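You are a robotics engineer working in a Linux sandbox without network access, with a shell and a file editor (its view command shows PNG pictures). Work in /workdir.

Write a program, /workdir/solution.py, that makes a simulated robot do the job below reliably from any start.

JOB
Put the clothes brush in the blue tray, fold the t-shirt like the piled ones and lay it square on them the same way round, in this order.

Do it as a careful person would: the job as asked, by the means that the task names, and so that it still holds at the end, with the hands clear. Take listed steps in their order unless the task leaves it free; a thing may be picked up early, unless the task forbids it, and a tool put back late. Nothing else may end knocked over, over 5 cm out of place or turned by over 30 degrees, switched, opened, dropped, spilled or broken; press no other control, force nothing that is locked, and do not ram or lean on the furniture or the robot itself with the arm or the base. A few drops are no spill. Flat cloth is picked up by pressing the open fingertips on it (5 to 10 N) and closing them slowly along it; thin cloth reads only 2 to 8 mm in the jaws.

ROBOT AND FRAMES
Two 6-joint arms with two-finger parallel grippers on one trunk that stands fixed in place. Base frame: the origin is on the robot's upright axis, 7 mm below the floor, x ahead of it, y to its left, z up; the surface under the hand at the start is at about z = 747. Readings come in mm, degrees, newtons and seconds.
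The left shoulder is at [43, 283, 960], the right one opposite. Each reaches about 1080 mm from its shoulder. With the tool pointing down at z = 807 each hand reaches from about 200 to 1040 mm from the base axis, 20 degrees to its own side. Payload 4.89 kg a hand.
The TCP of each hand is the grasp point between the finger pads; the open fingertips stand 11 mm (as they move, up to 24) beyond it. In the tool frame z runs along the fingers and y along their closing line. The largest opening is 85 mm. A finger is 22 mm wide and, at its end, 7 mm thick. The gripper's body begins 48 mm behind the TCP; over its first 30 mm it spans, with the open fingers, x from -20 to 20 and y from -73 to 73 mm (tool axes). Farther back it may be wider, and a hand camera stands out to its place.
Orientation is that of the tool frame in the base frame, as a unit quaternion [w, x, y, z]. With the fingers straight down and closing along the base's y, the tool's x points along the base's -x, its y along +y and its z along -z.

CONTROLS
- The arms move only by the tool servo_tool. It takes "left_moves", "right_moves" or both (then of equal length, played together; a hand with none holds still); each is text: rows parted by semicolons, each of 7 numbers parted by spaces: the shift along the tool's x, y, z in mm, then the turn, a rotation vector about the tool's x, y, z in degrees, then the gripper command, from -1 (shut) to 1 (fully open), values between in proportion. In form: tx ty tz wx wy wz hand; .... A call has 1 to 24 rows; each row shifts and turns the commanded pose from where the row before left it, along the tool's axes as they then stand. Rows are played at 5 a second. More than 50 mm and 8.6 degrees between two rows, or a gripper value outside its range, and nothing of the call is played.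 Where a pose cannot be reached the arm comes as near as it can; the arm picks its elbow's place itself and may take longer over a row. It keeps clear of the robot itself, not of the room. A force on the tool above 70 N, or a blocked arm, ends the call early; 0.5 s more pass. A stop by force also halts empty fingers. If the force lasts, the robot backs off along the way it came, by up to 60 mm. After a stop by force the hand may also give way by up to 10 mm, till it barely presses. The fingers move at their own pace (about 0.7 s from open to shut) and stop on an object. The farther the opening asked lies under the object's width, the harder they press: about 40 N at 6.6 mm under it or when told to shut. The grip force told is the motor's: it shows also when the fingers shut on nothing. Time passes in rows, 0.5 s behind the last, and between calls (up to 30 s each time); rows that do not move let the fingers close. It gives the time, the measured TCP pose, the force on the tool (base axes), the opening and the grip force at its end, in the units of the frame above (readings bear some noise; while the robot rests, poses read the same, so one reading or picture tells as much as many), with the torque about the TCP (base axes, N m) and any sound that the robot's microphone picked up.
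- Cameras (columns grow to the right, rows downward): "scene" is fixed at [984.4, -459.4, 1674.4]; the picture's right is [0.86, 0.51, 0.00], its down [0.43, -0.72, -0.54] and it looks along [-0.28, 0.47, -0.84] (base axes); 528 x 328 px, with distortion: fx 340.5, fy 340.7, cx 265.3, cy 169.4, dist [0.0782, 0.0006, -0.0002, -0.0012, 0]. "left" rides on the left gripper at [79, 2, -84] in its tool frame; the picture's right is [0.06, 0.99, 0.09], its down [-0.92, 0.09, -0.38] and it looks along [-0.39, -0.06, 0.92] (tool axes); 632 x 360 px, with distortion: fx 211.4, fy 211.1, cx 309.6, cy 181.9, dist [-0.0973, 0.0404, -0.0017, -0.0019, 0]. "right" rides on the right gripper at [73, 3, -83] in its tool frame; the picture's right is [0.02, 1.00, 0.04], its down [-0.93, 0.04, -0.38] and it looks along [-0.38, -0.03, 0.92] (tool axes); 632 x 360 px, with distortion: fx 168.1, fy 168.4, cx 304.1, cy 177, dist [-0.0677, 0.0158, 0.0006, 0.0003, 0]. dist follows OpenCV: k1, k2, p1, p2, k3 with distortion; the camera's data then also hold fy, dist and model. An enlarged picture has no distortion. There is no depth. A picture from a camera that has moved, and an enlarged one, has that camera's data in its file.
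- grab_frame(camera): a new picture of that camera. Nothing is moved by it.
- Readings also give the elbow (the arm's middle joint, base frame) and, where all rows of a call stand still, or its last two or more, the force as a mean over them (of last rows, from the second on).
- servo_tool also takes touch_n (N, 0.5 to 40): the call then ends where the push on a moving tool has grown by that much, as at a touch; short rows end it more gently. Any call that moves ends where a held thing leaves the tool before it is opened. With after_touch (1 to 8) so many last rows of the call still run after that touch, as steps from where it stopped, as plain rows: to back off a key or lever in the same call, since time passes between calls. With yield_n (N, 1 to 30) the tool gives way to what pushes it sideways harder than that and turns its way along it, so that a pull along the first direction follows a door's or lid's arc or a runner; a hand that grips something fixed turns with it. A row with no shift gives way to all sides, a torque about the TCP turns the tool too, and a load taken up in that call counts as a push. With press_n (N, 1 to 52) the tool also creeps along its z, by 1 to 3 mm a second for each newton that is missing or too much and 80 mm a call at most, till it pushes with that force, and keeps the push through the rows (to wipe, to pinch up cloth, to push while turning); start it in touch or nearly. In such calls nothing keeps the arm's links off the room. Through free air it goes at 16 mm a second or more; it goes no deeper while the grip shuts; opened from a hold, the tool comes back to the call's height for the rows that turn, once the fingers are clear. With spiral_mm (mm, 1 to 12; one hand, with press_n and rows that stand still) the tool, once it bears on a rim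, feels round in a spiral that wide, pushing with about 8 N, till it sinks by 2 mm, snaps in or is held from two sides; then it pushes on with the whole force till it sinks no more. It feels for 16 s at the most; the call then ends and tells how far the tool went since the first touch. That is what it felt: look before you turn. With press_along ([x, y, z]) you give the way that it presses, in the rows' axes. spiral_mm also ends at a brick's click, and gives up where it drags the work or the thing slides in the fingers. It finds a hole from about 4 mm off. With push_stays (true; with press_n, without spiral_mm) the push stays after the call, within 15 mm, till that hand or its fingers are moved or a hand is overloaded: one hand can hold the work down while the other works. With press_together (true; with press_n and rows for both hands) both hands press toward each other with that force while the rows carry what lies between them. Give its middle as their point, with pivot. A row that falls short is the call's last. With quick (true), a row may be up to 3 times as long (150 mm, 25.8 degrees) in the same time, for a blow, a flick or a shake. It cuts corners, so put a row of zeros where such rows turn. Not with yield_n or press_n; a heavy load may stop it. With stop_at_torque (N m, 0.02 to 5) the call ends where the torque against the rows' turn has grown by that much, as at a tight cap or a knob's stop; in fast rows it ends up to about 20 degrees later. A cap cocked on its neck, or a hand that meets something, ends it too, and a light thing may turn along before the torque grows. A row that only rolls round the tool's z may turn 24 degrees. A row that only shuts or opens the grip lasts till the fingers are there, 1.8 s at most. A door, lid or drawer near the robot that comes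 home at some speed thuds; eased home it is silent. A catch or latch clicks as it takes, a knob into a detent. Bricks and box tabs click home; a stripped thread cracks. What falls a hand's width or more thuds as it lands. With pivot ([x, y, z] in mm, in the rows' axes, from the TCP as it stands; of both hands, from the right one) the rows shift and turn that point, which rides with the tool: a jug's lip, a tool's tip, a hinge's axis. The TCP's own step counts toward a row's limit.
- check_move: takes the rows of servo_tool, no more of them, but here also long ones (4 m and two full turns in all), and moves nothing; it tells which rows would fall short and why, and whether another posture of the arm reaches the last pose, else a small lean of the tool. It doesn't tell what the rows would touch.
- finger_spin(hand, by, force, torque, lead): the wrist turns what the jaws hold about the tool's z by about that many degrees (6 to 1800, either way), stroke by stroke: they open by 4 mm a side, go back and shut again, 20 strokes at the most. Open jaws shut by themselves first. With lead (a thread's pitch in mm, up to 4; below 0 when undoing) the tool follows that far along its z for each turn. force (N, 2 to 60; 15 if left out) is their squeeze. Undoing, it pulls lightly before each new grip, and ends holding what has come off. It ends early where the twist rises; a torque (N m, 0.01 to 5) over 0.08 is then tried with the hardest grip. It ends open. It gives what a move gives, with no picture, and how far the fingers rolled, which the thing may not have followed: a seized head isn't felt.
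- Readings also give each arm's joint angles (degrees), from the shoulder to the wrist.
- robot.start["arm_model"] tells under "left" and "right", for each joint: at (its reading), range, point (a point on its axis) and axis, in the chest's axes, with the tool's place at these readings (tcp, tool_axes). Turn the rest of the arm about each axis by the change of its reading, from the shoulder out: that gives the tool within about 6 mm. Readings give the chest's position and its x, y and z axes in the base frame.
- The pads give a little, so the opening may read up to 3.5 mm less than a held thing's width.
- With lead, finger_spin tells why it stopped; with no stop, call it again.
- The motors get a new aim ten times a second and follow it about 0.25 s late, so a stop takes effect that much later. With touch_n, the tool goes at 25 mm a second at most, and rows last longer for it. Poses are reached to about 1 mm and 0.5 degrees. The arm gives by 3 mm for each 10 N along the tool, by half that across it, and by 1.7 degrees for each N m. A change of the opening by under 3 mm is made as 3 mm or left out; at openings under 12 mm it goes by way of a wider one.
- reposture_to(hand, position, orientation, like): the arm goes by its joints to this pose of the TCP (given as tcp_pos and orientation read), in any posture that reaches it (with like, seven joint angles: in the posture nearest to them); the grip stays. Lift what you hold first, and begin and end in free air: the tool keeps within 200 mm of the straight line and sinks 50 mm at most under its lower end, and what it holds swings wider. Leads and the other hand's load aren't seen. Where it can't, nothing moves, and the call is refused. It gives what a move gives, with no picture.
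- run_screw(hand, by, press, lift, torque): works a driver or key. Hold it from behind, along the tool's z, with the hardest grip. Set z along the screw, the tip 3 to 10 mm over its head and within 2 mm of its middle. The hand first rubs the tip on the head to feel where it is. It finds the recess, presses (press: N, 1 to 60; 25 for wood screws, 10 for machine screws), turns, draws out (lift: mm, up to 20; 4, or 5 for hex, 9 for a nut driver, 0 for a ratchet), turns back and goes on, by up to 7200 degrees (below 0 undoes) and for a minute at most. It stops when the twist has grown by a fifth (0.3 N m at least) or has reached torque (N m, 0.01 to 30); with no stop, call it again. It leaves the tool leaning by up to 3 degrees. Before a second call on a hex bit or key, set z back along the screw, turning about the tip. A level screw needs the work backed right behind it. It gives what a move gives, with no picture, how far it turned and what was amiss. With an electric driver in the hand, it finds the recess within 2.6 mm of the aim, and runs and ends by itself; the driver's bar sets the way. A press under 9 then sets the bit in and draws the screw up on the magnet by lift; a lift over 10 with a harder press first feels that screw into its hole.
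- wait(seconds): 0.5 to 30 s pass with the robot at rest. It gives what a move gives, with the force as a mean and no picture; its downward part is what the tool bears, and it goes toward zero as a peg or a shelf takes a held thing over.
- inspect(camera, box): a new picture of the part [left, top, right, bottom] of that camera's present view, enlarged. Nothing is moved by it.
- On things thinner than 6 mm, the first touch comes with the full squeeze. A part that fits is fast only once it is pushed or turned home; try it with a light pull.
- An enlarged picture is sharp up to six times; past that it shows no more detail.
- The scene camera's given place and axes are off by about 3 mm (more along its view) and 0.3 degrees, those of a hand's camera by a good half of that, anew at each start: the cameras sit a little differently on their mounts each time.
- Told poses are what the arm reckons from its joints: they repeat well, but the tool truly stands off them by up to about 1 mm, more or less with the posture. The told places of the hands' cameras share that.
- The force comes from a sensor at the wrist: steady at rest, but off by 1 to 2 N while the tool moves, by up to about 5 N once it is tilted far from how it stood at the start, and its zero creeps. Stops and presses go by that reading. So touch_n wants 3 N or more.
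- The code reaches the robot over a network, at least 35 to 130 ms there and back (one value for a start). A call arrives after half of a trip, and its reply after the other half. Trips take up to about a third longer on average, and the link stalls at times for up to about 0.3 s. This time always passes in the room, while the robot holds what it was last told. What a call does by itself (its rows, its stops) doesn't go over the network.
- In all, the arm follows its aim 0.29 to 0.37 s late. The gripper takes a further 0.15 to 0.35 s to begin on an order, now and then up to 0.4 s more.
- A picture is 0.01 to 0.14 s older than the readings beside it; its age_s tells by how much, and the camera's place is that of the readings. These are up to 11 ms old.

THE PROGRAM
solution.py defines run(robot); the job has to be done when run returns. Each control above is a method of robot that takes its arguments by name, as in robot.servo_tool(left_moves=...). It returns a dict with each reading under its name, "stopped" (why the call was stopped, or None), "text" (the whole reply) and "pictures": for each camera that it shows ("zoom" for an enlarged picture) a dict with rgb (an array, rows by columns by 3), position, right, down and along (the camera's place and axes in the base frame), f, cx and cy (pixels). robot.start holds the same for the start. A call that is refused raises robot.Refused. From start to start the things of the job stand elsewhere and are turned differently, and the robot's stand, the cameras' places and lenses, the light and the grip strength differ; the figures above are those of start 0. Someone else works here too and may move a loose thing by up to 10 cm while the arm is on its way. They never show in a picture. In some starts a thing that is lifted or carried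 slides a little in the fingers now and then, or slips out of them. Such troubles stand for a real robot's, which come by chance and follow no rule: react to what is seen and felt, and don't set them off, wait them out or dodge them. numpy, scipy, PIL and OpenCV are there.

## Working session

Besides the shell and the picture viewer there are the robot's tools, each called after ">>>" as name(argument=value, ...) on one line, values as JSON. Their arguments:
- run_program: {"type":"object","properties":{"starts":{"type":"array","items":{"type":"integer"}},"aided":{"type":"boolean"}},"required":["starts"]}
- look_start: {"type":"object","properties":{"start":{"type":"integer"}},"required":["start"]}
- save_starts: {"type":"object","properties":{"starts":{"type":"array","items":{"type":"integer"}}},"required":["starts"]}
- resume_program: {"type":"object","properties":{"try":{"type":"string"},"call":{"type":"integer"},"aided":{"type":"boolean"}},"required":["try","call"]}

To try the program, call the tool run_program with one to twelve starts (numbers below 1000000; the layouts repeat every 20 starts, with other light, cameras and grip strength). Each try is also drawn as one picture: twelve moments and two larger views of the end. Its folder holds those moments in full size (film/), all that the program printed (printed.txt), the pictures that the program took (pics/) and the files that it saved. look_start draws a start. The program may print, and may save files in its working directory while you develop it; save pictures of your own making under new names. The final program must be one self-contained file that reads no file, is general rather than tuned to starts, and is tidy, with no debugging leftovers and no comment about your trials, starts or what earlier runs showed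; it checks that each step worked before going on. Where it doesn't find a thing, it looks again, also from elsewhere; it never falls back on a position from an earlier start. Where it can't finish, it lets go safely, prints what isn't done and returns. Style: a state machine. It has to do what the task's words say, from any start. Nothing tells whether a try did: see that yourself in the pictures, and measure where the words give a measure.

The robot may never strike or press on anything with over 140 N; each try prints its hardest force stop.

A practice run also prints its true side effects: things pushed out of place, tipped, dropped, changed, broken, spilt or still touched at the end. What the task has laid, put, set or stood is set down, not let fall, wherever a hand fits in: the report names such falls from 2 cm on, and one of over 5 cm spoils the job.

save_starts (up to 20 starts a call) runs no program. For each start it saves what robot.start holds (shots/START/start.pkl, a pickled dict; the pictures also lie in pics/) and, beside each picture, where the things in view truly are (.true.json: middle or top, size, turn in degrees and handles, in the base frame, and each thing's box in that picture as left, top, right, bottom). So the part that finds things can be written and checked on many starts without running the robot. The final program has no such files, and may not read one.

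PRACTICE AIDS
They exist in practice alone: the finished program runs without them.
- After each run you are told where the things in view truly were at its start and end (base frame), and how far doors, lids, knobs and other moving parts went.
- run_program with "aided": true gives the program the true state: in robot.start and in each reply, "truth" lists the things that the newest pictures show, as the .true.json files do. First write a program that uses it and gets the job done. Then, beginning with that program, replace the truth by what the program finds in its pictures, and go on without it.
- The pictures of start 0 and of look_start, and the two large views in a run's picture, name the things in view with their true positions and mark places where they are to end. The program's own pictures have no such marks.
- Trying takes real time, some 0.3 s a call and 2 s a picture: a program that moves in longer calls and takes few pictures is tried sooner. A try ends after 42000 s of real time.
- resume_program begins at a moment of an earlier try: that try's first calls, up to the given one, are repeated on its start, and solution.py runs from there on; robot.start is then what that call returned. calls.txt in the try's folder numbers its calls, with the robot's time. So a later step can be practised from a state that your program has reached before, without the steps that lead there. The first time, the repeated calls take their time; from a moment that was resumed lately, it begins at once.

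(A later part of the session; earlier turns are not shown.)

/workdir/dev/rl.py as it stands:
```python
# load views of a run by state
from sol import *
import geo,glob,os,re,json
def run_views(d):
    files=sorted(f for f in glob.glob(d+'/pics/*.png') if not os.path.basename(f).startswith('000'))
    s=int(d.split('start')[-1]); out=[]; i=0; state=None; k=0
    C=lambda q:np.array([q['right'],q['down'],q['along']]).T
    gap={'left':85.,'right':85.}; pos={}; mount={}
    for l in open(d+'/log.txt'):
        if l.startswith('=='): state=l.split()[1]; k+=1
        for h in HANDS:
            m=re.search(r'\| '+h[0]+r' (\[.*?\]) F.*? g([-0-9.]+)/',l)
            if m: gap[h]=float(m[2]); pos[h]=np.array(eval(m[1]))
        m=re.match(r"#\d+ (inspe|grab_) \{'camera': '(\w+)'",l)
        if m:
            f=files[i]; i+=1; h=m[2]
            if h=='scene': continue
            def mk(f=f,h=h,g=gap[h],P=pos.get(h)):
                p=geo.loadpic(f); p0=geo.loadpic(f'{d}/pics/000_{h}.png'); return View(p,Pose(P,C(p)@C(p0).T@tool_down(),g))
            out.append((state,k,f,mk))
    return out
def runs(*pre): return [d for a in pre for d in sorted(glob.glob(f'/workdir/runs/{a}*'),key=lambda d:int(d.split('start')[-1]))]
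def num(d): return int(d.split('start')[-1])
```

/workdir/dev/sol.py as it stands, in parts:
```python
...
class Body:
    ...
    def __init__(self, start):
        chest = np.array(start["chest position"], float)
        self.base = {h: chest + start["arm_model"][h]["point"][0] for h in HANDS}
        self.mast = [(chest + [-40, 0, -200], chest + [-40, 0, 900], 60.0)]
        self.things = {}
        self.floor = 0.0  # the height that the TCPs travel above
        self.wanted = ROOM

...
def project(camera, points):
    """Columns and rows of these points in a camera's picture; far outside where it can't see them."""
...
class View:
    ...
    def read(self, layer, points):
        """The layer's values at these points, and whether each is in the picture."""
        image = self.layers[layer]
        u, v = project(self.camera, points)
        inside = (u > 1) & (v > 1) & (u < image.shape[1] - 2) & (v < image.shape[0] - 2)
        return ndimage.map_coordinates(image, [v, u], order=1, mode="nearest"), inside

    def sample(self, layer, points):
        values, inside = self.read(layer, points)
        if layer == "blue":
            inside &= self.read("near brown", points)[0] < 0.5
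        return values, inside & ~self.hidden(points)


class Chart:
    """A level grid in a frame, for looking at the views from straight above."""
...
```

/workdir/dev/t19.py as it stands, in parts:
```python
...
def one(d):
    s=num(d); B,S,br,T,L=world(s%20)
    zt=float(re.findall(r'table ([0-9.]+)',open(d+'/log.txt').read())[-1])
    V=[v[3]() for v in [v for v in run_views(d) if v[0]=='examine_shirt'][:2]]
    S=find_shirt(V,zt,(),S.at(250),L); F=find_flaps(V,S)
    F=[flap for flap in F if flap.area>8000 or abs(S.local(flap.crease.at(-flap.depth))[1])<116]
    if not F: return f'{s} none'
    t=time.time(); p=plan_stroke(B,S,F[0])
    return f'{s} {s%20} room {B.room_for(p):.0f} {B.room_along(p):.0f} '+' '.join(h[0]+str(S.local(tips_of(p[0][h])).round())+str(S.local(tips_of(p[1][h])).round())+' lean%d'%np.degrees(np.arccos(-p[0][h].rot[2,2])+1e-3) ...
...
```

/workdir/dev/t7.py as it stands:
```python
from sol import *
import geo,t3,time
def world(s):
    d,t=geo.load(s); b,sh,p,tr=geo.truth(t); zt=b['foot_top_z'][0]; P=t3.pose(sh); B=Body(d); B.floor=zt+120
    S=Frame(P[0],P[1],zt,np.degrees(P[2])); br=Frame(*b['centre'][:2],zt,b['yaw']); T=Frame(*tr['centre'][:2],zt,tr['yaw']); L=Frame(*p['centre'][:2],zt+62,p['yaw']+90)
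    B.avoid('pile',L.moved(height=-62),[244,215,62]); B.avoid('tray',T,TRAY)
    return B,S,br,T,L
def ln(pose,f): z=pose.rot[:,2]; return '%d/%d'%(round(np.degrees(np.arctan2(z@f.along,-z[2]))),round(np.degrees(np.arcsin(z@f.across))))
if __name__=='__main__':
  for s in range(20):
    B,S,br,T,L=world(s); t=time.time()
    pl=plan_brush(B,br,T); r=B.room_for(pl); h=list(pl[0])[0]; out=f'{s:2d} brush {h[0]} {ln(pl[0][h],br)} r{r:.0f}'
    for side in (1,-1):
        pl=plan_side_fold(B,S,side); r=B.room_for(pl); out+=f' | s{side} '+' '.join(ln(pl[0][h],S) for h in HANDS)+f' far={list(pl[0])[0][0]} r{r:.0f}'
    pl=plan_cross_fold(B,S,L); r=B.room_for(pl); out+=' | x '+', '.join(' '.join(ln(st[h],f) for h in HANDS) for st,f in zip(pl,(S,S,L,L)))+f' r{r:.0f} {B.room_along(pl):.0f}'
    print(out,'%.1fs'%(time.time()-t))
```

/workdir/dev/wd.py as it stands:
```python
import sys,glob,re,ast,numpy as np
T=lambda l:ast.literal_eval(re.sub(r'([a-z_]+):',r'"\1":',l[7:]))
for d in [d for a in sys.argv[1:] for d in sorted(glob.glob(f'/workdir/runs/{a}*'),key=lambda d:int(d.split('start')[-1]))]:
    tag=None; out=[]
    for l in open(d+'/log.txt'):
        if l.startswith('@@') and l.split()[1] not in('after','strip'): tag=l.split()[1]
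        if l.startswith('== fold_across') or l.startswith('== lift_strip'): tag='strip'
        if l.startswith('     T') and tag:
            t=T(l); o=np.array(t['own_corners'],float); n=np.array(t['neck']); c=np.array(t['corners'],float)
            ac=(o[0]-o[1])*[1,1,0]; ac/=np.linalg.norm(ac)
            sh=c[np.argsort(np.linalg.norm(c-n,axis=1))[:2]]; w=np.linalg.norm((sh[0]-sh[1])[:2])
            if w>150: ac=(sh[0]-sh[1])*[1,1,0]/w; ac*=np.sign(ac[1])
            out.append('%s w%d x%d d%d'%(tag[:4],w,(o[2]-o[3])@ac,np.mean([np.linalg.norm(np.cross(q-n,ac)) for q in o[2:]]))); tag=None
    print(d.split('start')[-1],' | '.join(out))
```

>>> run_program(starts=[620,621,623,624,625,627,629,631,633,635,636,639], aided=true)

```text
start 620: the program ran to its end; ended at 291 s after 170 calls; force stops 0; side effects: none; picture: runs/036_start620/film.png
truly, at the start (base frame, mm): clothes brush middle [637.0, -349.0, 764.0], turned -18.0 degrees; blue tray top [901.0, 373.0, 751.0], turned -109.0 degrees; yellow t-shirt middle [725.0, -48.0, 750.0], its own corners (two of the hem, then the upper outer ends) [[484.0, 138.0, 749.0], [463.0, -222.0, 749.0], [719.0, -144.0, 757.0], [876.0, 208.0, 749.0]], the middle of its top edge [949.0, -74.0, 749.0], 93% lying open; folded yellow t-shirt middle [624.0, 350.0, 799.0], turned -79.0 degrees; folded yellow t-shirt middle [630.0, 349.0, 778.0], turned -78.0 degrees; folded yellow t-shirt middle [635.0, 356.0, 757.0], turned -81.0 degrees; blue tray middle [901.0, 373.0, 759.0], turned -109.0 degrees
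truly, at the end (base frame, mm): clothes brush middle [904.0, 372.0, 769.0], turned 72.0 degrees; blue tray top [901.0, 373.0, 751.0], turned -109.0 degrees; yellow t-shirt middle [624.0, 343.0, 821.0], its own corners (two of the hem, then the upper outer ends) [[728.0, 397.0, 811.0], [747.0, 350.0, 822.0], [671.0, 376.0, 821.0], [675.0, 297.0, 823.0]], the middle of its top edge [737.0, 362.0, 829.0], 27% lying open
truly, parts that move: brown carton right top flap turns from 90 (shut) to 0 (open) degrees: -0 at the start, -0 to -0 on the way, -0 at the end; brown carton back wall turns from 90 (shut) to 0 (open) degrees: 178 at the start, 178 to 178 on the way, 178 at the end; brown carton back bottom flap turns from 90 (shut) to 0 (open) degrees: 0 at the start, 0 to 0 on the way, 0 at the end; brown carton back top flap turns from 90 (shut) to 0 (open) degrees: 0 at the start, 0 to 0 on the way, 0 at the end
real 2118

start 621: the program ran to its end; ended at 229 s after 135 calls; force stops 0; side effects: none; picture: runs/036_start621/film.png
truly, at the start (base frame, mm): clothes brush middle [291.0, -325.0, 751.0], turned -26.0 degrees; blue tray top [641.0, 346.0, 738.0], turned -107.0 degrees; yellow t-shirt middle [484.0, -92.0, 737.0], its own corners (two of the hem, then the upper outer ends) [[231.0, 101.0, 736.0], [224.0, -263.0, 736.0], [610.0, -361.0, 736.0], [530.0, -5.0, 747.0]], the middle of its top edge [710.0, -89.0, 736.0], 98% lying open; blue tray middle [641.0, 346.0, 746.0], turned -107.0 degrees; folded yellow t-shirt middle [395.0, 313.0, 786.0], turned -114.0 degrees; folded yellow t-shirt middle [394.0, 306.0, 765.0], turned -113.0 degrees; folded yellow t-shirt middle [402.0, 311.0, 744.0], turned -115.0 degrees
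truly, at the end (base frame, mm): clothes brush middle [646.0, 345.0, 756.0], turned -107.0 degrees; blue tray top [641.0, 346.0, 738.0], turned -107.0 degrees; yellow t-shirt middle [396.0, 319.0, 809.0], its own corners (two of the hem, then the upper outer ends) [[527.0, 339.0, 798.0], [490.0, 250.0, 804.0], [463.0, 332.0, 806.0], [410.0, 251.0, 810.0]], the middle of its top edge [506.0, 274.0, 811.0], 27% lying open; red tape gun middle [406.0, 690.0, 763.0], turned -24.0 degrees
truly, parts that move: brown carton right top flap turns from 90 (shut) to 0 (open) degrees: -0 at the start, -0 to -0 on the way, -0 at the end; brown carton back top flap turns from 90 (shut) to 0 (open) degrees: 0 at the start, 0 to 0 on the way, 0 at the end
real 1946

start 623: the program ran to its end; ended at 215 s after 134 calls; force stops 0; side effects: none; picture: runs/036_start623/film.png
truly, at the start (base frame, mm): clothes brush middle [592.0, -329.0, 759.0], turned 4.0 degrees; blue tray top [745.0, 353.0, 745.0], turned -80.0 degrees; yellow t-shirt middle [635.0, -106.0, 744.0], its own corners (two of the hem, then the upper outer ends) [[357.0, 38.0, 743.0], [401.0, -322.0, 744.0], [739.0, -219.0, 772.0], [732.0, 174.0, 743.0]], the middle of its top edge [858.0, -86.0, 743.0], 98% lying open; folded yellow t-shirt middle [501.0, 292.0, 793.0], turned -71.0 degrees; folded yellow t-shirt middle [507.0, 293.0, 772.0], turned -70.0 degrees; folded yellow t-shirt middle [511.0, 300.0, 751.0], turned -72.0 degrees; blue tray middle [745.0, 353.0, 753.0], turned -80.0 degrees
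truly, at the end (base frame, mm): clothes brush middle [748.0, 355.0, 764.0], turned -80.0 degrees; blue tray top [745.0, 353.0, 745.0], turned -80.0 degrees; yellow t-shirt middle [494.0, 283.0, 816.0], its own corners (two of the hem, then the upper outer ends) [[582.0, 337.0, 819.0], [610.0, 305.0, 805.0], [531.0, 320.0, 811.0], [553.0, 239.0, 819.0]], the middle of its top edge [613.0, 307.0, 818.0], 25% lying open; red tape gun middle [495.0, 601.0, 770.0], turned 27.0 degrees
truly, parts that move: brown carton back wall turns from 90 (shut) to 0 (open) degrees: 178 at the start, 178 to 178 on the way, 178 at the end; brown carton back bottom flap turns from 90 (shut) to 0 (open) degrees: 0 at the start, 0 to 0 on the way, 0 at the end
real 1920

start 624: the program ran to its end; ended at 215 s after 134 calls; force stops 0; side effects: none; picture: runs/036_start624/film.png
truly, at the start (base frame, mm): clothes brush middle [508.0, -327.0, 762.0], turned 164.0 degrees; blue tray top [699.0, 394.0, 749.0], turned -73.0 degrees; yellow t-shirt middle [550.0, -46.0, 748.0], its own corners (two of the hem, then the upper outer ends) [[394.0, 40.0, 769.0], [285.0, -221.0, 747.0], [670.0, -322.0, 747.0], [681.0, 227.0, 747.0]], the middle of its top edge [773.0, -49.0, 746.0], 100% lying open; folded yellow t-shirt middle [426.0, 337.0, 797.0], turned -87.0 degrees; folded yellow t-shirt middle [432.0, 335.0, 776.0], turned -86.0 degrees; blue tray middle [699.0, 394.0, 757.0], turned -73.0 degrees; folded yellow t-shirt middle [437.0, 340.0, 755.0], turned -88.0 degrees
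truly, at the end (base frame, mm): clothes brush middle [703.0, 392.0, 767.0], turned 107.0 degrees; blue tray top [699.0, 394.0, 749.0], turned -73.0 degrees; yellow t-shirt middle [416.0, 333.0, 820.0], its own corners (two of the hem, then the upper outer ends) [[523.0, 373.0, 811.0], [528.0, 294.0, 814.0], [457.0, 259.0, 834.0], [461.0, 277.0, 830.0]], the middle of its top edge [537.0, 349.0, 811.0], 27% lying open
truly, parts that move: brown carton right top flap turns from 90 (shut) to 0 (open) degrees: -0 at the start, -0 to -0 on the way, -0 at the end; brown carton back bottom flap turns from 90 (shut) to 0 (open) degrees: 0 at the start, 0 to 0 on the way, 0 at the end
real 1805

start 625: the program ran to its end; ended at 279 s after 175 calls; force stops 0; side effects: none; picture: runs/036_start625/film.png
truly, at the start (base frame, mm): clothes brush middle [475.0, -207.0, 767.0], turned 19.0 degrees; blue tray top [632.0, 501.0, 754.0], turned -77.0 degrees; yellow t-shirt middle [518.0, 45.0, 752.0], its own corners (two of the hem, then the upper outer ends) [[245.0, 201.0, 751.0], [281.0, -162.0, 752.0], [679.0, -208.0, 751.0], [625.0, 324.0, 757.0]], the middle of its top edge [692.0, 52.0, 771.0], 99% lying open; blue tray middle [632.0, 501.0, 761.0], turned -77.0 degrees; folded yellow t-shirt middle [345.0, 429.0, 801.0], turned -89.0 degrees; folded yellow t-shirt middle [348.0, 420.0, 780.0], turned -88.0 degrees; folded yellow t-shirt middle [353.0, 425.0, 760.0], turned -90.0 degrees
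truly, at the end (base frame, mm): clothes brush middle [633.0, 502.0, 772.0], turned -77.0 degrees; blue tray top [632.0, 501.0, 754.0], turned -77.0 degrees; yellow t-shirt middle [322.0, 427.0, 824.0], its own corners (two of the hem, then the upper outer ends) [[413.0, 460.0, 819.0], [435.0, 406.0, 816.0], [395.0, 403.0, 831.0], [372.0, 380.0, 827.0]], the middle of its top edge [442.0, 447.0, 813.0], 27% lying open
truly, parts that move: brown carton back wall turns from 90 (shut) to 0 (open) degrees: 178 at the start, 178 to 178 on the way, 178 at the end; brown carton back top flap turns from 90 (shut) to 0 (open) degrees: 0 at the start, 0 to 0 on the way, 0 at the end; brown carton back bottom flap turns from 90 (shut) to 0 (open) degrees: 0 at the start, 0 to 0 on the way, 0 at the end
carry_brush: stopped in row 1 (left hand): the held thing left the tool; the commanded pose is now the measured one
carry_brush: stopped in row 6 (left hand): the held thing left the tool; the commanded pose is now the measured one
real 1916

start 627: the program ran to its end; ended at 235 s after 145 calls; force stops 0; side effects: none; picture: runs/036_start627/film.png
truly, at the start (base frame, mm): clothes brush middle [387.0, -285.0, 755.0], turned 22.0 degrees; blue tray top [650.0, 372.0, 742.0], turned -98.0 degrees; yellow t-shirt middle [508.0, -37.0, 741.0], its own corners (two of the hem, then the upper outer ends) [[240.0, 135.0, 741.0], [437.0, -142.0, 759.0], [627.0, -313.0, 739.0], [628.0, 235.0, 740.0]], the middle of its top edge [724.0, -40.0, 739.0], 94% lying open; blue tray middle [650.0, 372.0, 750.0], turned -98.0 degrees; folded yellow t-shirt middle [409.0, 359.0, 789.0], turned -90.0 degrees; folded yellow t-shirt middle [415.0, 354.0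, 769.0], turned -88.0 degrees; folded yellow t-shirt middle [417.0, 358.0, 748.0], turned -91.0 degrees
truly, at the end (base frame, mm): clothes brush middle [651.0, 370.0, 760.0], turned -98.0 degrees; blue tray top [650.0, 372.0, 742.0], turned -98.0 degrees; yellow t-shirt middle [395.0, 356.0, 813.0], its own corners (two of the hem, then the upper outer ends) [[508.0, 370.0, 806.0], [511.0, 328.0, 801.0], [446.0, 408.0, 813.0], [451.0, 301.0, 818.0]], the middle of its top edge [510.0, 354.0, 810.0], 24% lying open; red tape gun middle [375.0, 677.0, 767.0], turned -11.0 degrees
truly, parts that move: brown carton back wall turns from 90 (shut) to 0 (open) degrees: 178 at the start, 178 to 178 on the way, 178 at the end; brown carton back bottom flap turns from 90 (shut) to 0 (open) degrees: 0 at the start, 0 to 0 on the way, 0 at the end
Stopped: the t-shirt lies askew on the pile. Not done: lay it square on the pile.
real 1860

start 629: the program ran to its end; ended at 218 s after 135 calls; force stops 0; side effects: none; picture: runs/036_start629/film.png
truly, at the start (base frame, mm): clothes brush middle [344.0, -238.0, 759.0], turned 12.0 degrees; blue tray top [687.0, 417.0, 745.0], turned -107.0 degrees; yellow t-shirt middle [495.0, -16.0, 744.0], its own corners (two of the hem, then the upper outer ends) [[237.0, 171.0, 743.0], [237.0, -191.0, 743.0], [624.0, -283.0, 743.0], [567.0, 85.0, 756.0]], the middle of its top edge [718.0, -8.0, 743.0], 98% lying open; blue tray middle [687.0, 417.0, 753.0], turned -107.0 degrees; folded yellow t-shirt middle [410.0, 437.0, 793.0], turned -69.0 degrees; folded yellow t-shirt middle [416.0, 432.0, 772.0], turned -68.0 degrees; folded yellow t-shirt middle [419.0, 441.0, 751.0], turned -71.0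 degrees
truly, at the end (base frame, mm): clothes brush middle [689.0, 420.0, 764.0], turned -107.0 degrees; blue tray top [687.0, 417.0, 745.0], turned -107.0 degrees; yellow t-shirt middle [403.0, 433.0, 820.0], its own corners (two of the hem, then the upper outer ends) [[482.0, 514.0, 805.0], [506.0, 452.0, 811.0], [448.0, 481.0, 820.0], [460.0, 397.0, 830.0]], the middle of its top edge [518.0, 482.0, 804.0], 27% lying open; red tape gun middle [404.0, 694.0, 770.0], turned -22.0 degrees
truly, parts that move: brown carton right wall turns from 90 (shut) to 0 (open) degrees: 2 at the start, 2 to 2 on the way, 2 at the end; brown carton right top flap turns from 90 (shut) to 0 (open) degrees: -0 at the start, -0 to -0 on the way, -0 at the end; brown carton back wall turns from 90 (shut) to 0 (open) degrees: 178 at the start, 178 to 178 on the way, 178 at the end; brown carton back top flap turns from 90 (shut) to 0 (open) degrees: 0 at the start, 0 to 0 on the way, 0 at the end; brown carton back bottom flap turns from 90 (shut) to 0 (open) degrees: 0 at the start, 0 to 0 on the way, 0 at the end
real 1747

start 631: the program ran to its end; ended at 297 s after 171 calls; force stops 0; side effects: none; picture: runs/036_start631/film.png
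truly, at the start (base frame, mm): clothes brush middle [367.0, -206.0, 754.0], turned -9.0 degrees; blue tray top [692.0, 428.0, 741.0], turned -95.0 degrees; yellow t-shirt middle [529.0, 21.0, 739.0], its own corners (two of the hem, then the upper outer ends) [[269.0, 203.0, 738.0], [408.0, -15.0, 751.0], [650.0, -257.0, 739.0], [656.0, 291.0, 739.0]], the middle of its top edge [750.0, 16.0, 738.0], 100% lying open; blue tray middle [692.0, 428.0, 749.0], turned -95.0 degrees; folded yellow t-shirt middle [421.0, 418.0, 789.0], turned -115.0 degrees; folded yellow t-shirt middle [420.0, 412.0, 768.0], turned -114.0 degrees; folded yellow t-shirt middle [428.0, 417.0, 747.0], turned -117.0 degrees
truly, at the end (base frame, mm): clothes brush middle [692.0, 430.0, 759.0], turned 85.0 degrees; blue tray top [692.0, 428.0, 741.0], turned -95.0 degrees; yellow t-shirt middle [412.0, 424.0, 810.0], its own corners (two of the hem, then the upper outer ends) [[539.0, 438.0, 815.0], [422.0, 306.0, 799.0], [461.0, 325.0, 808.0], [440.0, 365.0, 818.0]], the middle of its top edge [526.0, 386.0, 802.0], 32% lying open; red tape gun middle [448.0, 707.0, 766.0], turned 11.0 degrees
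truly, parts that move: brown carton right wall turns from 90 (shut) to 0 (open) degrees: 2 at the start, 2 to 2 on the way, 2 at the end
real 2105

start 633: the program ran to its end; ended at 221 s after 135 calls; force stops 0; side effects: none; picture: runs/036_start633/film.png
truly, at the start (base frame, mm): clothes brush middle [335.0, -276.0, 766.0], turned 7.0 degrees; blue tray top [706.0, 414.0, 753.0], turned -88.0 degrees; yellow t-shirt middle [505.0, -19.0, 752.0], its own corners (two of the hem, then the upper outer ends) [[264.0, 180.0, 751.0], [236.0, -183.0, 751.0], [537.0, -154.0, 772.0], [658.0, 238.0, 751.0]], the middle of its top edge [728.0, -45.0, 751.0], 99% lying open; blue tray middle [706.0, 414.0, 761.0], turned -88.0 degrees; folded yellow t-shirt middle [449.0, 433.0, 801.0], turned -112.0 degrees; folded yellow t-shirt middle [448.0, 420.0, 780.0], turned -110.0 degrees; folded yellow t-shirt middle [455.0, 426.0, 759.0], turned -113.0 degrees
truly, at the end (base frame, mm): clothes brush middle [706.0, 419.0, 771.0], turned 92.0 degrees; blue tray top [706.0, 414.0, 753.0], turned -88.0 degrees; yellow t-shirt middle [425.0, 434.0, 825.0], its own corners (two of the hem, then the upper outer ends) [[530.0, 413.0, 817.0], [519.0, 390.0, 818.0], [429.0, 372.0, 834.0], [458.0, 377.0, 834.0]], the middle of its top edge [537.0, 398.0, 817.0], 25% lying open
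truly, parts that move: brown carton right bottom flap turns from 90 (shut) to 0 (open) degrees: -0 at the start, -0 to -0 on the way, -0 at the end; brown carton right wall turns from 90 (shut) to 0 (open) degrees: 2 at the start, 2 to 2 on the way, 2 at the end; brown carton back top flap turns from 90 (shut) to 0 (open) degrees: 0 at the start, 0 to 0 on the way, 0 at the end; brown carton back wall turns from 90 (shut) to 0 (open) degrees: 178 at the start, 178 to 178 on the way, 178 at the end; brown carton back bottom flap turns from 90 (shut) to 0 (open) degrees: 0 at the start, 0 to 0 on the way, 0 at the end
real 1940

start 635: the program ran to its end; ended at 234 s after 135 calls; force stops 0; side effects: none; picture: runs/036_start635/film.png
truly, at the start (base frame, mm): clothes brush middle [492.0, -333.0, 758.0], turned -19.0 degrees; blue tray top [841.0, 328.0, 744.0], turned -96.0 degrees; yellow t-shirt middle [632.0, -71.0, 743.0], its own corners (two of the hem, then the upper outer ends) [[539.0, 49.0, 757.0], [350.0, -219.0, 743.0], [725.0, -356.0, 743.0], [786.0, 189.0, 742.0]], the middle of its top edge [852.0, -94.0, 742.0], 100% lying open; folded yellow t-shirt middle [566.0, 385.0, 792.0], turned -95.0 degrees; folded yellow t-shirt middle [572.0, 380.0, 771.0], turned -94.0 degrees; folded yellow t-shirt middle [575.0, 384.0, 750.0], turned -96.0 degrees
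truly, at the end (base frame, mm): clothes brush middle [842.0, 331.0, 763.0], turned 84.0 degrees; blue tray top [841.0, 328.0, 744.0], turned -96.0 degrees; yellow t-shirt middle [560.0, 391.0, 814.0], its own corners (two of the hem, then the upper outer ends) [[679.0, 422.0, 805.0], [674.0, 353.0, 818.0], [619.0, 414.0, 811.0], [601.0, 326.0, 818.0]], the middle of its top edge [679.0, 393.0, 819.0], 27% lying open
truly, parts that move: brown carton right top flap turns from 90 (shut) to 0 (open) degrees: -0 at the start, -0 to -0 on the way, -0 at the end; brown carton right wall turns from 90 (shut) to 0 (open) degrees: 2 at the start, 2 to 2 on the way, 2 at the end; brown carton back top flap turns from 90 (shut) to 0 (open) degrees: 0 at the start, 0 to 0 on the way, 0 at the end; brown carton back wall turns from 90 (shut) to 0 (open) degrees: 178 at the start, 178 to 178 on the way, 178 at the end; brown carton back bottom flap turns from 90 (shut) to 0 (open) degrees: 0 at the start, 0 to 0 on the way, 0 at the end
real 2145

start 636: the program ran to its end; ended at 242 s after 145 calls; force stops 0; side effects: none; picture: runs/036_start636/film.png
truly, at the start (base frame, mm): clothes brush middle [361.0, -255.0, 762.0], turned -16.0 degrees; blue tray top [748.0, 367.0, 749.0], turned -103.0 degrees; yellow t-shirt middle [559.0, -33.0, 747.0], its own corners (two of the hem, then the upper outer ends) [[303.0, 156.0, 746.0], [441.0, -123.0, 773.0], [670.0, -313.0, 747.0], [694.0, 235.0, 747.0]], the middle of its top edge [778.0, -44.0, 746.0], 99% lying open; blue tray middle [748.0, 367.0, 757.0], turned -103.0 degrees; folded yellow t-shirt middle [492.0, 413.0, 797.0], turned -86.0 degrees; folded yellow t-shirt middle [498.0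, 412.0, 776.0], turned -85.0 degrees; folded yellow t-shirt middle [504.0, 417.0, 755.0], turned -87.0 degrees
truly, at the end (base frame, mm): clothes brush middle [745.0, 366.0, 767.0], turned -103.0 degrees; blue tray top [748.0, 367.0, 749.0], turned -103.0 degrees; yellow t-shirt middle [482.0, 396.0, 820.0], its own corners (two of the hem, then the upper outer ends) [[583.0, 457.0, 809.0], [596.0, 367.0, 811.0], [550.0, 416.0, 812.0], [549.0, 388.0, 823.0]], the middle of its top edge [606.0, 391.0, 809.0], 28% lying open; red tape gun middle [451.0, 685.0, 774.0], turned 34.0 degrees
truly, parts that move: brown carton right top flap turns from 90 (shut) to 0 (open) degrees: -0 at the start, -0 to -0 on the way, -0 at the end; brown carton right wall turns from 90 (shut) to 0 (open) degrees: 2 at the start, 2 to 2 on the way, 2 at the end; brown carton back top flap turns from 90 (shut) to 0 (open) degrees: 0 at the start, 0 to 0 on the way, 0 at the end; brown carton back wall turns from 90 (shut) to 0 (open) degrees: 178 at the start, 178 to 178 on the way, 178 at the end; brown carton back bottom flap turns from 90 (shut) to 0 (open) degrees: 0 at the start, 0 to 0 on the way, 0 at the end
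real 1791

start 639: the program ran to its end; ended at 255 s after 153 calls; force stops 0; side effects: none; picture: runs/036_start639/film.png
truly, at the start (base frame, mm): clothes brush middle [604.0, -369.0, 765.0], turned 17.0 degrees; blue tray top [843.0, 369.0, 752.0], turned -85.0 degrees; yellow t-shirt middle [710.0, -95.0, 751.0], its own corners (two of the hem, then the upper outer ends) [[445.0, 68.0, 749.0], [472.0, -296.0, 750.0], [835.0, -349.0, 765.0], [828.0, 184.0, 750.0]], the middle of its top edge [814.0, -76.0, 753.0], 91% lying open; folded yellow t-shirt middle [573.0, 327.0, 799.0], turned -63.0 degrees; folded yellow t-shirt middle [580.0, 322.0, 778.0], turned -62.0 degrees; folded yellow t-shirt middle [582.0, 331.0, 758.0], turned -65.0 degrees
truly, at the end (base frame, mm): clothes brush middle [842.0, 369.0, 770.0], turned -85.0 degrees; blue tray top [843.0, 369.0, 752.0], turned -85.0 degrees; yellow t-shirt middle [569.0, 316.0, 823.0], its own corners (two of the hem, then the upper outer ends) [[663.0, 408.0, 813.0], [676.0, 350.0, 819.0], [614.0, 293.0, 828.0], [620.0, 250.0, 830.0]], the middle of its top edge [666.0, 378.0, 821.0], 25% lying open
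truly, parts that move: brown carton back wall turns from 90 (shut) to 0 (open) degrees: 178 at the start, 178 to 178 on the way, 178 at the end; brown carton back bottom flap turns from 90 (shut) to 0 (open) degrees: 0 at the start, 0 to 0 on the way, 0 at the end; brown carton back top flap turns from 90 (shut) to 0 (open) degrees: 0 at the start, 0 to 0 on the way, 0 at the end
real 1914
```

```bash
cd /workdir/dev; python3 pk.py packet,top 036; python3 wd.py 036; for d in ../runs/036*; do echo ${d: -3} $(grep -c '== stroke_flap' $d/log.txt) $(grep -c '== fold_side' $d/log.txt) $(grep '=> stroke_flap\|=> examine_shirt' $d/log.txt | head -4| sed 's/.*shirt (\([^)]*\)).*/(\1)/') $(grep find_flaps $d/notes.txt | head -3 | cut -c17-); done
```

```text
620 | hang n205 h221,215 w76 g7,6 | packet a-116 b-99..84 neck(116 -4) hem(98 47)(98 -30) top44 | hang n186 h208,203 w50 g7,6 | top a-111 b-94..97 neck(113 -10) hem(111 26)(121 -23) top39
621 | hang n206 h232,212 w114 g6,6 | packet a-120 b-123..98 neck(111 -19) hem(82 68)(97 -50) top42 | hang n195 h225,208 w96 g6,7 | top a-108 b-101..111 neck(117 10) hem(110 77)(112 -19) top41
623 | hang n209 h220,222 w66 g6,9 | packet a-111 b-92..83 neck(113 -13) hem(80 41)(92 -28) top37 | hang n188 h194,213 w43 g8,9 | top a-118 b-103..90 neck(111 -22) hem(91 16)(107 -23) top35
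624 | hang n210 h220,211 w70 g6,6 | packet a-123 b-104..95 neck(112 13) hem(91 45)(91 -42) top45 | hang n199 h209,199 w75 g7,7 | top a-120 b-109..95 neck(111 6) hem(99 31)(100 -48) top40
625 | hang n208 h220,211 w69 g7,6 | packet a-129 b-110..88 neck(107 -10) hem(94 37)(86 -42) top39 | hang n194 h190,199 w62 g9,7 | top a-132 b-102..104 neck(97 16) hem(69 30)(90 -25) top38
627 | hang n204 h227,226 w73 g7,6 | packet a-116 b-89..108 neck(107 9) hem(88 40)(83 -31) top38 | hang n190 h210,208 w46 g6,7 | top a-124 b-97..82 neck(101 -5) hem(99 11)(102 -31) top38
629 | hang n217 h224,209 w65 g6,6 | packet a-108 b-107..89 neck(121 2) hem(72 45)(93 -21) top41 | hang n199 h204,203 w67 g7,8 | top a-110 b-111..98 neck(117 3) hem(95 46)(95 -20) top40
631 | hang n211 h207,221 w184 g6,4 | packet a-120 b-161..133 neck(114 4) hem(87 97)(15 -105) top42 | hang n198 h205,197 w157 g6,6 | top a-124 b-136..107 neck(108 17) hem(97 70)(50 -100) top38
633 | hang n209 h222,216 w48 g7,7 | packet a-110 b-99..88 neck(116 -8) hem(92 30)(79 -15) top39 | hang n190 h192,191 w23 g8,8 | top a-135 b-97..94 neck(95 1) hem(83 12)(81 -14) top38
635 | hang n209 h224,219 w92 g5,7 | packet a-119 b-121..86 neck(115 -7) hem(102 42)(91 -56) top42 | hang n191 h211,200 w67 g6,6 | top a-118 b-99..118 neck(112 18) hem(109 47)(110 -22) top40
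636 | hang n214 h213,212 w82 g3,6 | packet a-124 b-135..94 neck(112 -28) hem(90 16)(71 -79) top44 | hang n195 h206,202 w91 g5,7 | top a-124 b-122..97 neck(112 -30) hem(94 38)(101 -53) top38
639 | hang n198 h233,212 w61 g7,6 | packet a-111 b-89..91 neck(107 23) hem(79 37)(89 -24) top41 | hang n176 h222,188 w58 g7,8 | top a-121 b-107..93 neck(106 3) hem(117 31)(102 -26) top39
620 stri w157 x125 d103 | hang w162 x93 d75 | pack w183 x91 d70 | pinc w205 x92 d70 | over w180 x84 d70 | top w192 x78 d68 | top w191 x78 d68 | top w191 x78 d68 | top w192 x77 d68
621 stri w165 x138 d93 | hang w169 x121 d90 | pack w222 x119 d80 | pinc w230 x119 d78 | over w170 x98 d71 | top w222 x96 d68 | top w213 x96 d69
623 stri w175 x126 d101 | hang w170 x104 d82 | pack w175 x95 d78 | pinc w181 x97 d76 | over w182 x87 d73 | top w199 x84 d77 | top w194 x83 d76
624 stri w166 x19 d86 | hang w156 x3 d87 | pack w200 x0 d81 | pinc w212 x-1 d87 | over w73 x-10 d81 | top w212 x-18 d79 | top w205 x-18 d80
625 stri w174 x37 d88 | hang w171 x31 d80 | pack w195 x34 d75 | pinc w194 x34 d72 | over w193 x25 d66 | top w221 x20 d64 | top w207 x21 d64
627 stri w140 x149 d90 | hang w174 x108 d68 | pack w193 x111 d67 | pinc w188 x113 d65 | over w67 x107 d61 | top w174 x106 d61 | top w174 x106 d61
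629 stri w171 x109 d102 | hang w160 x87 d82 | pack w197 x96 d74 | pinc w202 x97 d71 | over w71 x89 d75 | top w215 x83 d75 | top w210 x83 d77
631 stri w192 x120 d94 | hang w208 x-1 d58 | pack w295 x-6 d57 | pinc w286 x-5 d50 | over w80 x-21 d49 | top w269 x-24 d42 | top w252 x-21 d39 | top w246 x-21 d39 | top w244 x-21 d40
633 stri w171 x0 d113 | hang w175 x-4 d90 | pack w186 x-9 d85 | pinc w196 x-8 d88 | over w167 x-11 d85 | top w196 x-13 d84 | top w192 x-13 d84
635 stri w186 x140 d95 | hang w177 x103 d73 | pack w208 x104 d69 | pinc w226 x102 d69 | over w67 x91 d65 | top w229 x89 d66 | top w218 x89 d66
636 stri w171 x113 d108 | hang w169 x85 d80 | pack w210 x84 d73 | pinc w210 x86 d66 | over w187 x32 d53 | top w236 x28 d55 | top w225 x27 d57 | top w220 x28 d57
639 stri w160 x48 d88 | hang w83 x43 d92 | pack w181 x42 d83 | pinc w189 x43 d82 | over w162 x37 d99 | top w196 x43 d75 | top w194 x42 d81
620 1 2 (472 -38 748 -4.3) (472 -38 748 -4.3) (472 -39 748 -3.6) (470 -52 748 -4.0) [(126, 18864)] [] []
621 1 2 (232 -80 734 -1.0) (232 -80 734 -1.0) (233 -79 734 -1.1) (224 -91 734 -1.5) [(111, 13050)] [] []
623 1 2 (378 -140 741 6.5) (378 -140 741 6.5) (378 -141 741 6.7) (377 -147 741 6.3) [(105, 10701)] [] []
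624 1 2 (290 -39 745 -1.2) (290 -39 745 -1.2) (290 -40 745 -1.2) (288 -55 745 -0.9) [(81, 6795)] [] []
625 1 2 (264 22 749 5.9) (264 22 749 5.9) (263 22 749 5.8) (263 11 749 5.7) [(61, 9720)] [] []
627 2 2 (243 -39 737 0.2) (243 -39 737 0.2) (243 -40 737 0.1) (243 -40 737 0.1) [(111, 18522)] [(53, 11682)] [(25, 2412)]
629 1 2 (236 -10 741 0.2) (236 -10 741 0.2) (236 -8 741 0.1) (237 -23 741 0.1) [(106, 11007)] [] []
631 3 2 (267 20 737 -0.4) (267 20 737 -0.4) (257 64 737 -7.6) (257 64 737 -7.6) [(102, 10584)] [(64, 11736), (34, 5247), (23, 2016)] [(54, 10746), (39, 6111), (24, 1170), (16, 963)]
633 1 2 (248 -1 749 -5.0) (248 -1 749 -5.0) (253 -10 749 -4.5) (248 -18 749 -4.6) [(96, 10557)] [] []
635 1 2 (372 -41 740 -6.3) (372 -41 740 -6.3) (372 -40 740 -6.4) (368 -57 740 -6.5) [(90, 11016)] [] []
636 1 2 (294 -23 745 -2.3) (294 -23 745 -2.3) (294 -24 745 -2.2) (291 -31 745 -3.1) [(94, 11007)] [] []
639 1 2 (457 -113 748 4.2) (457 -113 748 4.2) (459 -116 748 4.1) (457 -129 748 4.0) [(90, 22995)] [] []
```

View /workdir/dev/sheet.png

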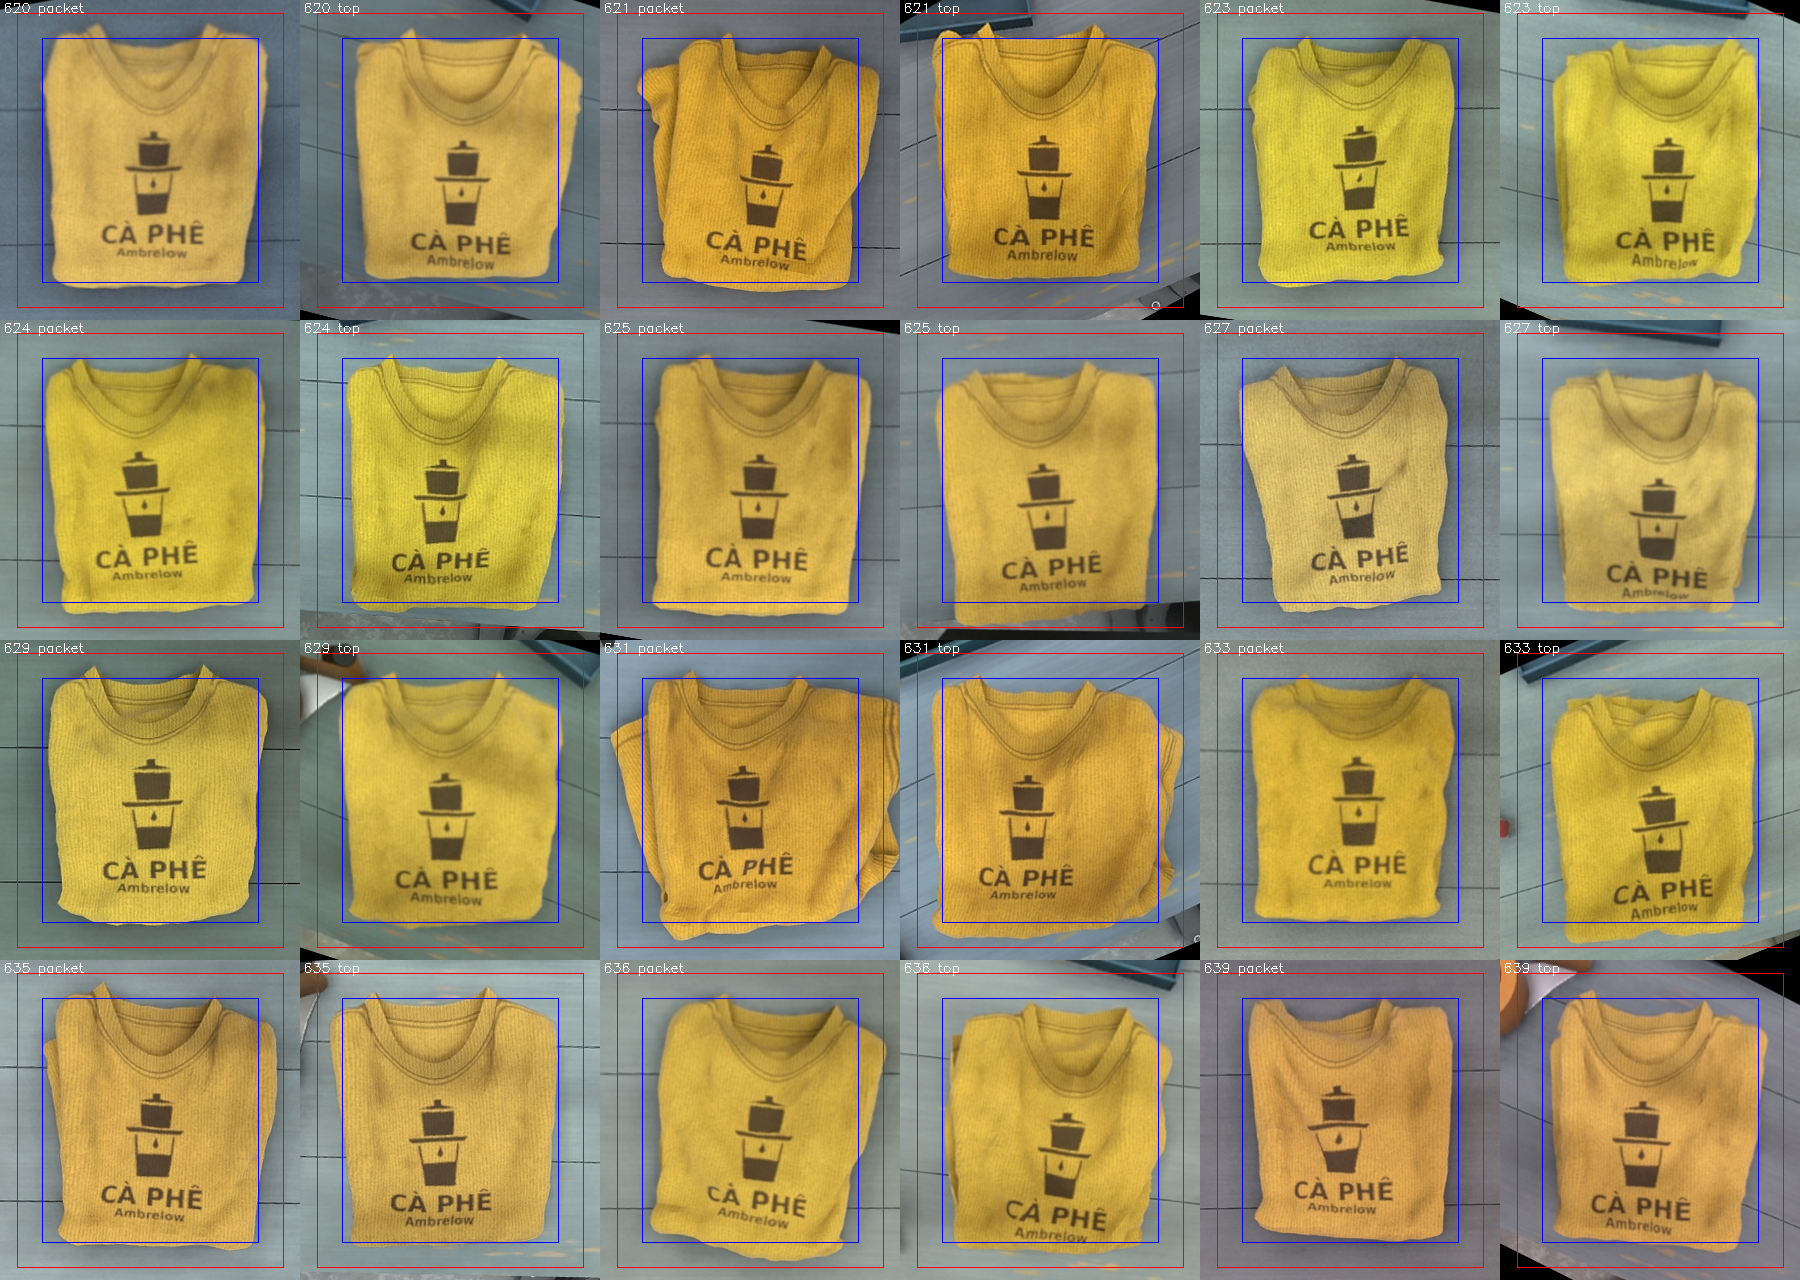

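```bash
cd /workdir/dev; cat > fl.py <<'E'
# top-down views of the shirt at each examine_shirt
from rl import *
from t7 import world
import sys
rows=[]
for d in runs(*sys.argv[1:]):
    s=num(d); B,S,br,T,L=world(s%20)
    zt=float(re.findall(r'table ([0-9.]+)',open(d+'/log.txt').read())[-1]); S.origin[2]=zt+6
    V=[v for v in run_views(d) if v[0]=='examine_shirt']; tiles=[]
    for k in range(0,min(len(V),12),2):
        ch=Chart(S,(-70,530),(-310,310),2); tot=0; W=0
        for v in V[k:k+2]:
            v=v[3](); u,w=project(v.camera,ch.points); im=cv2.remap(v.camera['rgb'],u.astype('f4'),w.astype('f4'),1).astype('f4')
            ray=v.camera['position']-ch.points; wt=v.sample('yellow',ch.points)[1]*(ray[...,2]/np.linalg.norm(ray,axis=-1))**60
            tot=tot+im*wt[...,None]; W=W+wt
        im=(tot/np.maximum(W,1e-30)[...,None])[::-1,::-1]; im=np.clip(im*200/np.percentile(im,97),0,255).astype('u1').copy(); cv2.putText(im,f'{s} {k//2}',(3,12),0,.45,(255,0,0),1); tiles.append(im)
    while len(tiles)<6: tiles.append(tiles[0]*0)
    rows.append(np.hstack(tiles))
cv2.imwrite('sheet.png',np.vstack(rows)[:,:,::-1])
E
python3 fl.py 036_start631 036_start627; grep -A8 '== stroke_flap' ../runs/036_start631/log.txt | grep servo | cut -c1-170 | head -9;  grep -A8 '== stroke_flap' ../runs/036_start627/log.txt | grep servo | cut -c1-170|head -3
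```

```text
#40 servo  real=53 t=62.2 | l [573.4,142.5,802.2] F[-0.8,0.4,0.2] g0.0/31.4 | r [426.0,-5.9,808.6] F[0.1,-0.2,-0.1] g0.0/32.4 
#42 servo  real=60 t=63.7 | l [573.4,142.2,762.9] F[-1.6,0.5,2.9] g0.0/31.0 | r [426.2,-6.0,768.5] F[0.3,-0.1,0.5] g0.0/32.0 
#43 servo  real=105 t=66.9 | l [572.9,141.8,762.9] F[-2.3,-1.0,2.6] g0.0/31.3 | r [265.7,-161.5,767.7] F[3.4,2.4,0.1] g0.0/31.6 
#45 servo  real=127 t=70.5 | l [529.9,182.3,1238.5] F[-0.5,0.3,-0.3] g84.7/0.1 | r [516.6,-155.5,1236.9] F[-0.7,-1.3,-0.2] g85.3/0.0 
#49 servo  real=131 t=74.4 | l [302.1,97.6,810.4] F[0.1,0.5,0.4] g0.0/31.2 | r [305.7,-110.4,802.1] F[0.4,-0.4,0.1] g0.0/32.8 
#51 servo  real=139 t=76.0 | l [303.0,96.2,769.3] F[-0.2,0.9,0.9] g0.0/31.4 | r [305.3,-110.5,763.0] F[-1.0,-0.8,4.6] g0.0/32.2 
#52 servo  real=160 t=78.3 | l [299.3,244.0,769.1] F[0.0,-0.1,0.3] g0.0/31.2 | r [305.2,-110.5,763.1] F[-0.1,-0.6,3.3] g0.0/31.6 
#54 servo  real=174 t=82.0 | l [516.1,196.1,1239.1] F[-0.4,0.5,-0.5] g85.3/0.1 | r [505.4,-142.2,1237.2] F[-1.3,-1.2,-0.4] g84.7/0.1 
#58 servo  real=178 t=85.8 | l [313.7,153.5,801.8] F[-0.8,0.1,0.0] g0.0/30.2 | r [290.5,-57.2,808.5] F[-0.1,-0.2,0.0] g0.0/32.4 
#41 servo  real=58 t=63.7 | l [640.5,-41.1,797.5] F[0.8,2.2,1.1] g0.0/26.4 | r [467.6,-124.2,808.8] F[0.1,0.2,1.1] g0.0/22.2 
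#43 servo  real=64 t=65.0 | l [644.3,-39.7,761.4] F[0.1,1.9,7.4] g0.0/26.5 | r [469.0,-124.4,769.0] F[0.2,0.0,0.9] g0.0/21.9 
#44 servo  real=103 t=68.3 | l [644.5,-39.8,761.4] F[-0.1,2.4,6.1] g0.0/26.5 | r [243.4,-210.9,769.8] F[0.8,0.0,0.6] g0.0/21.7 
```

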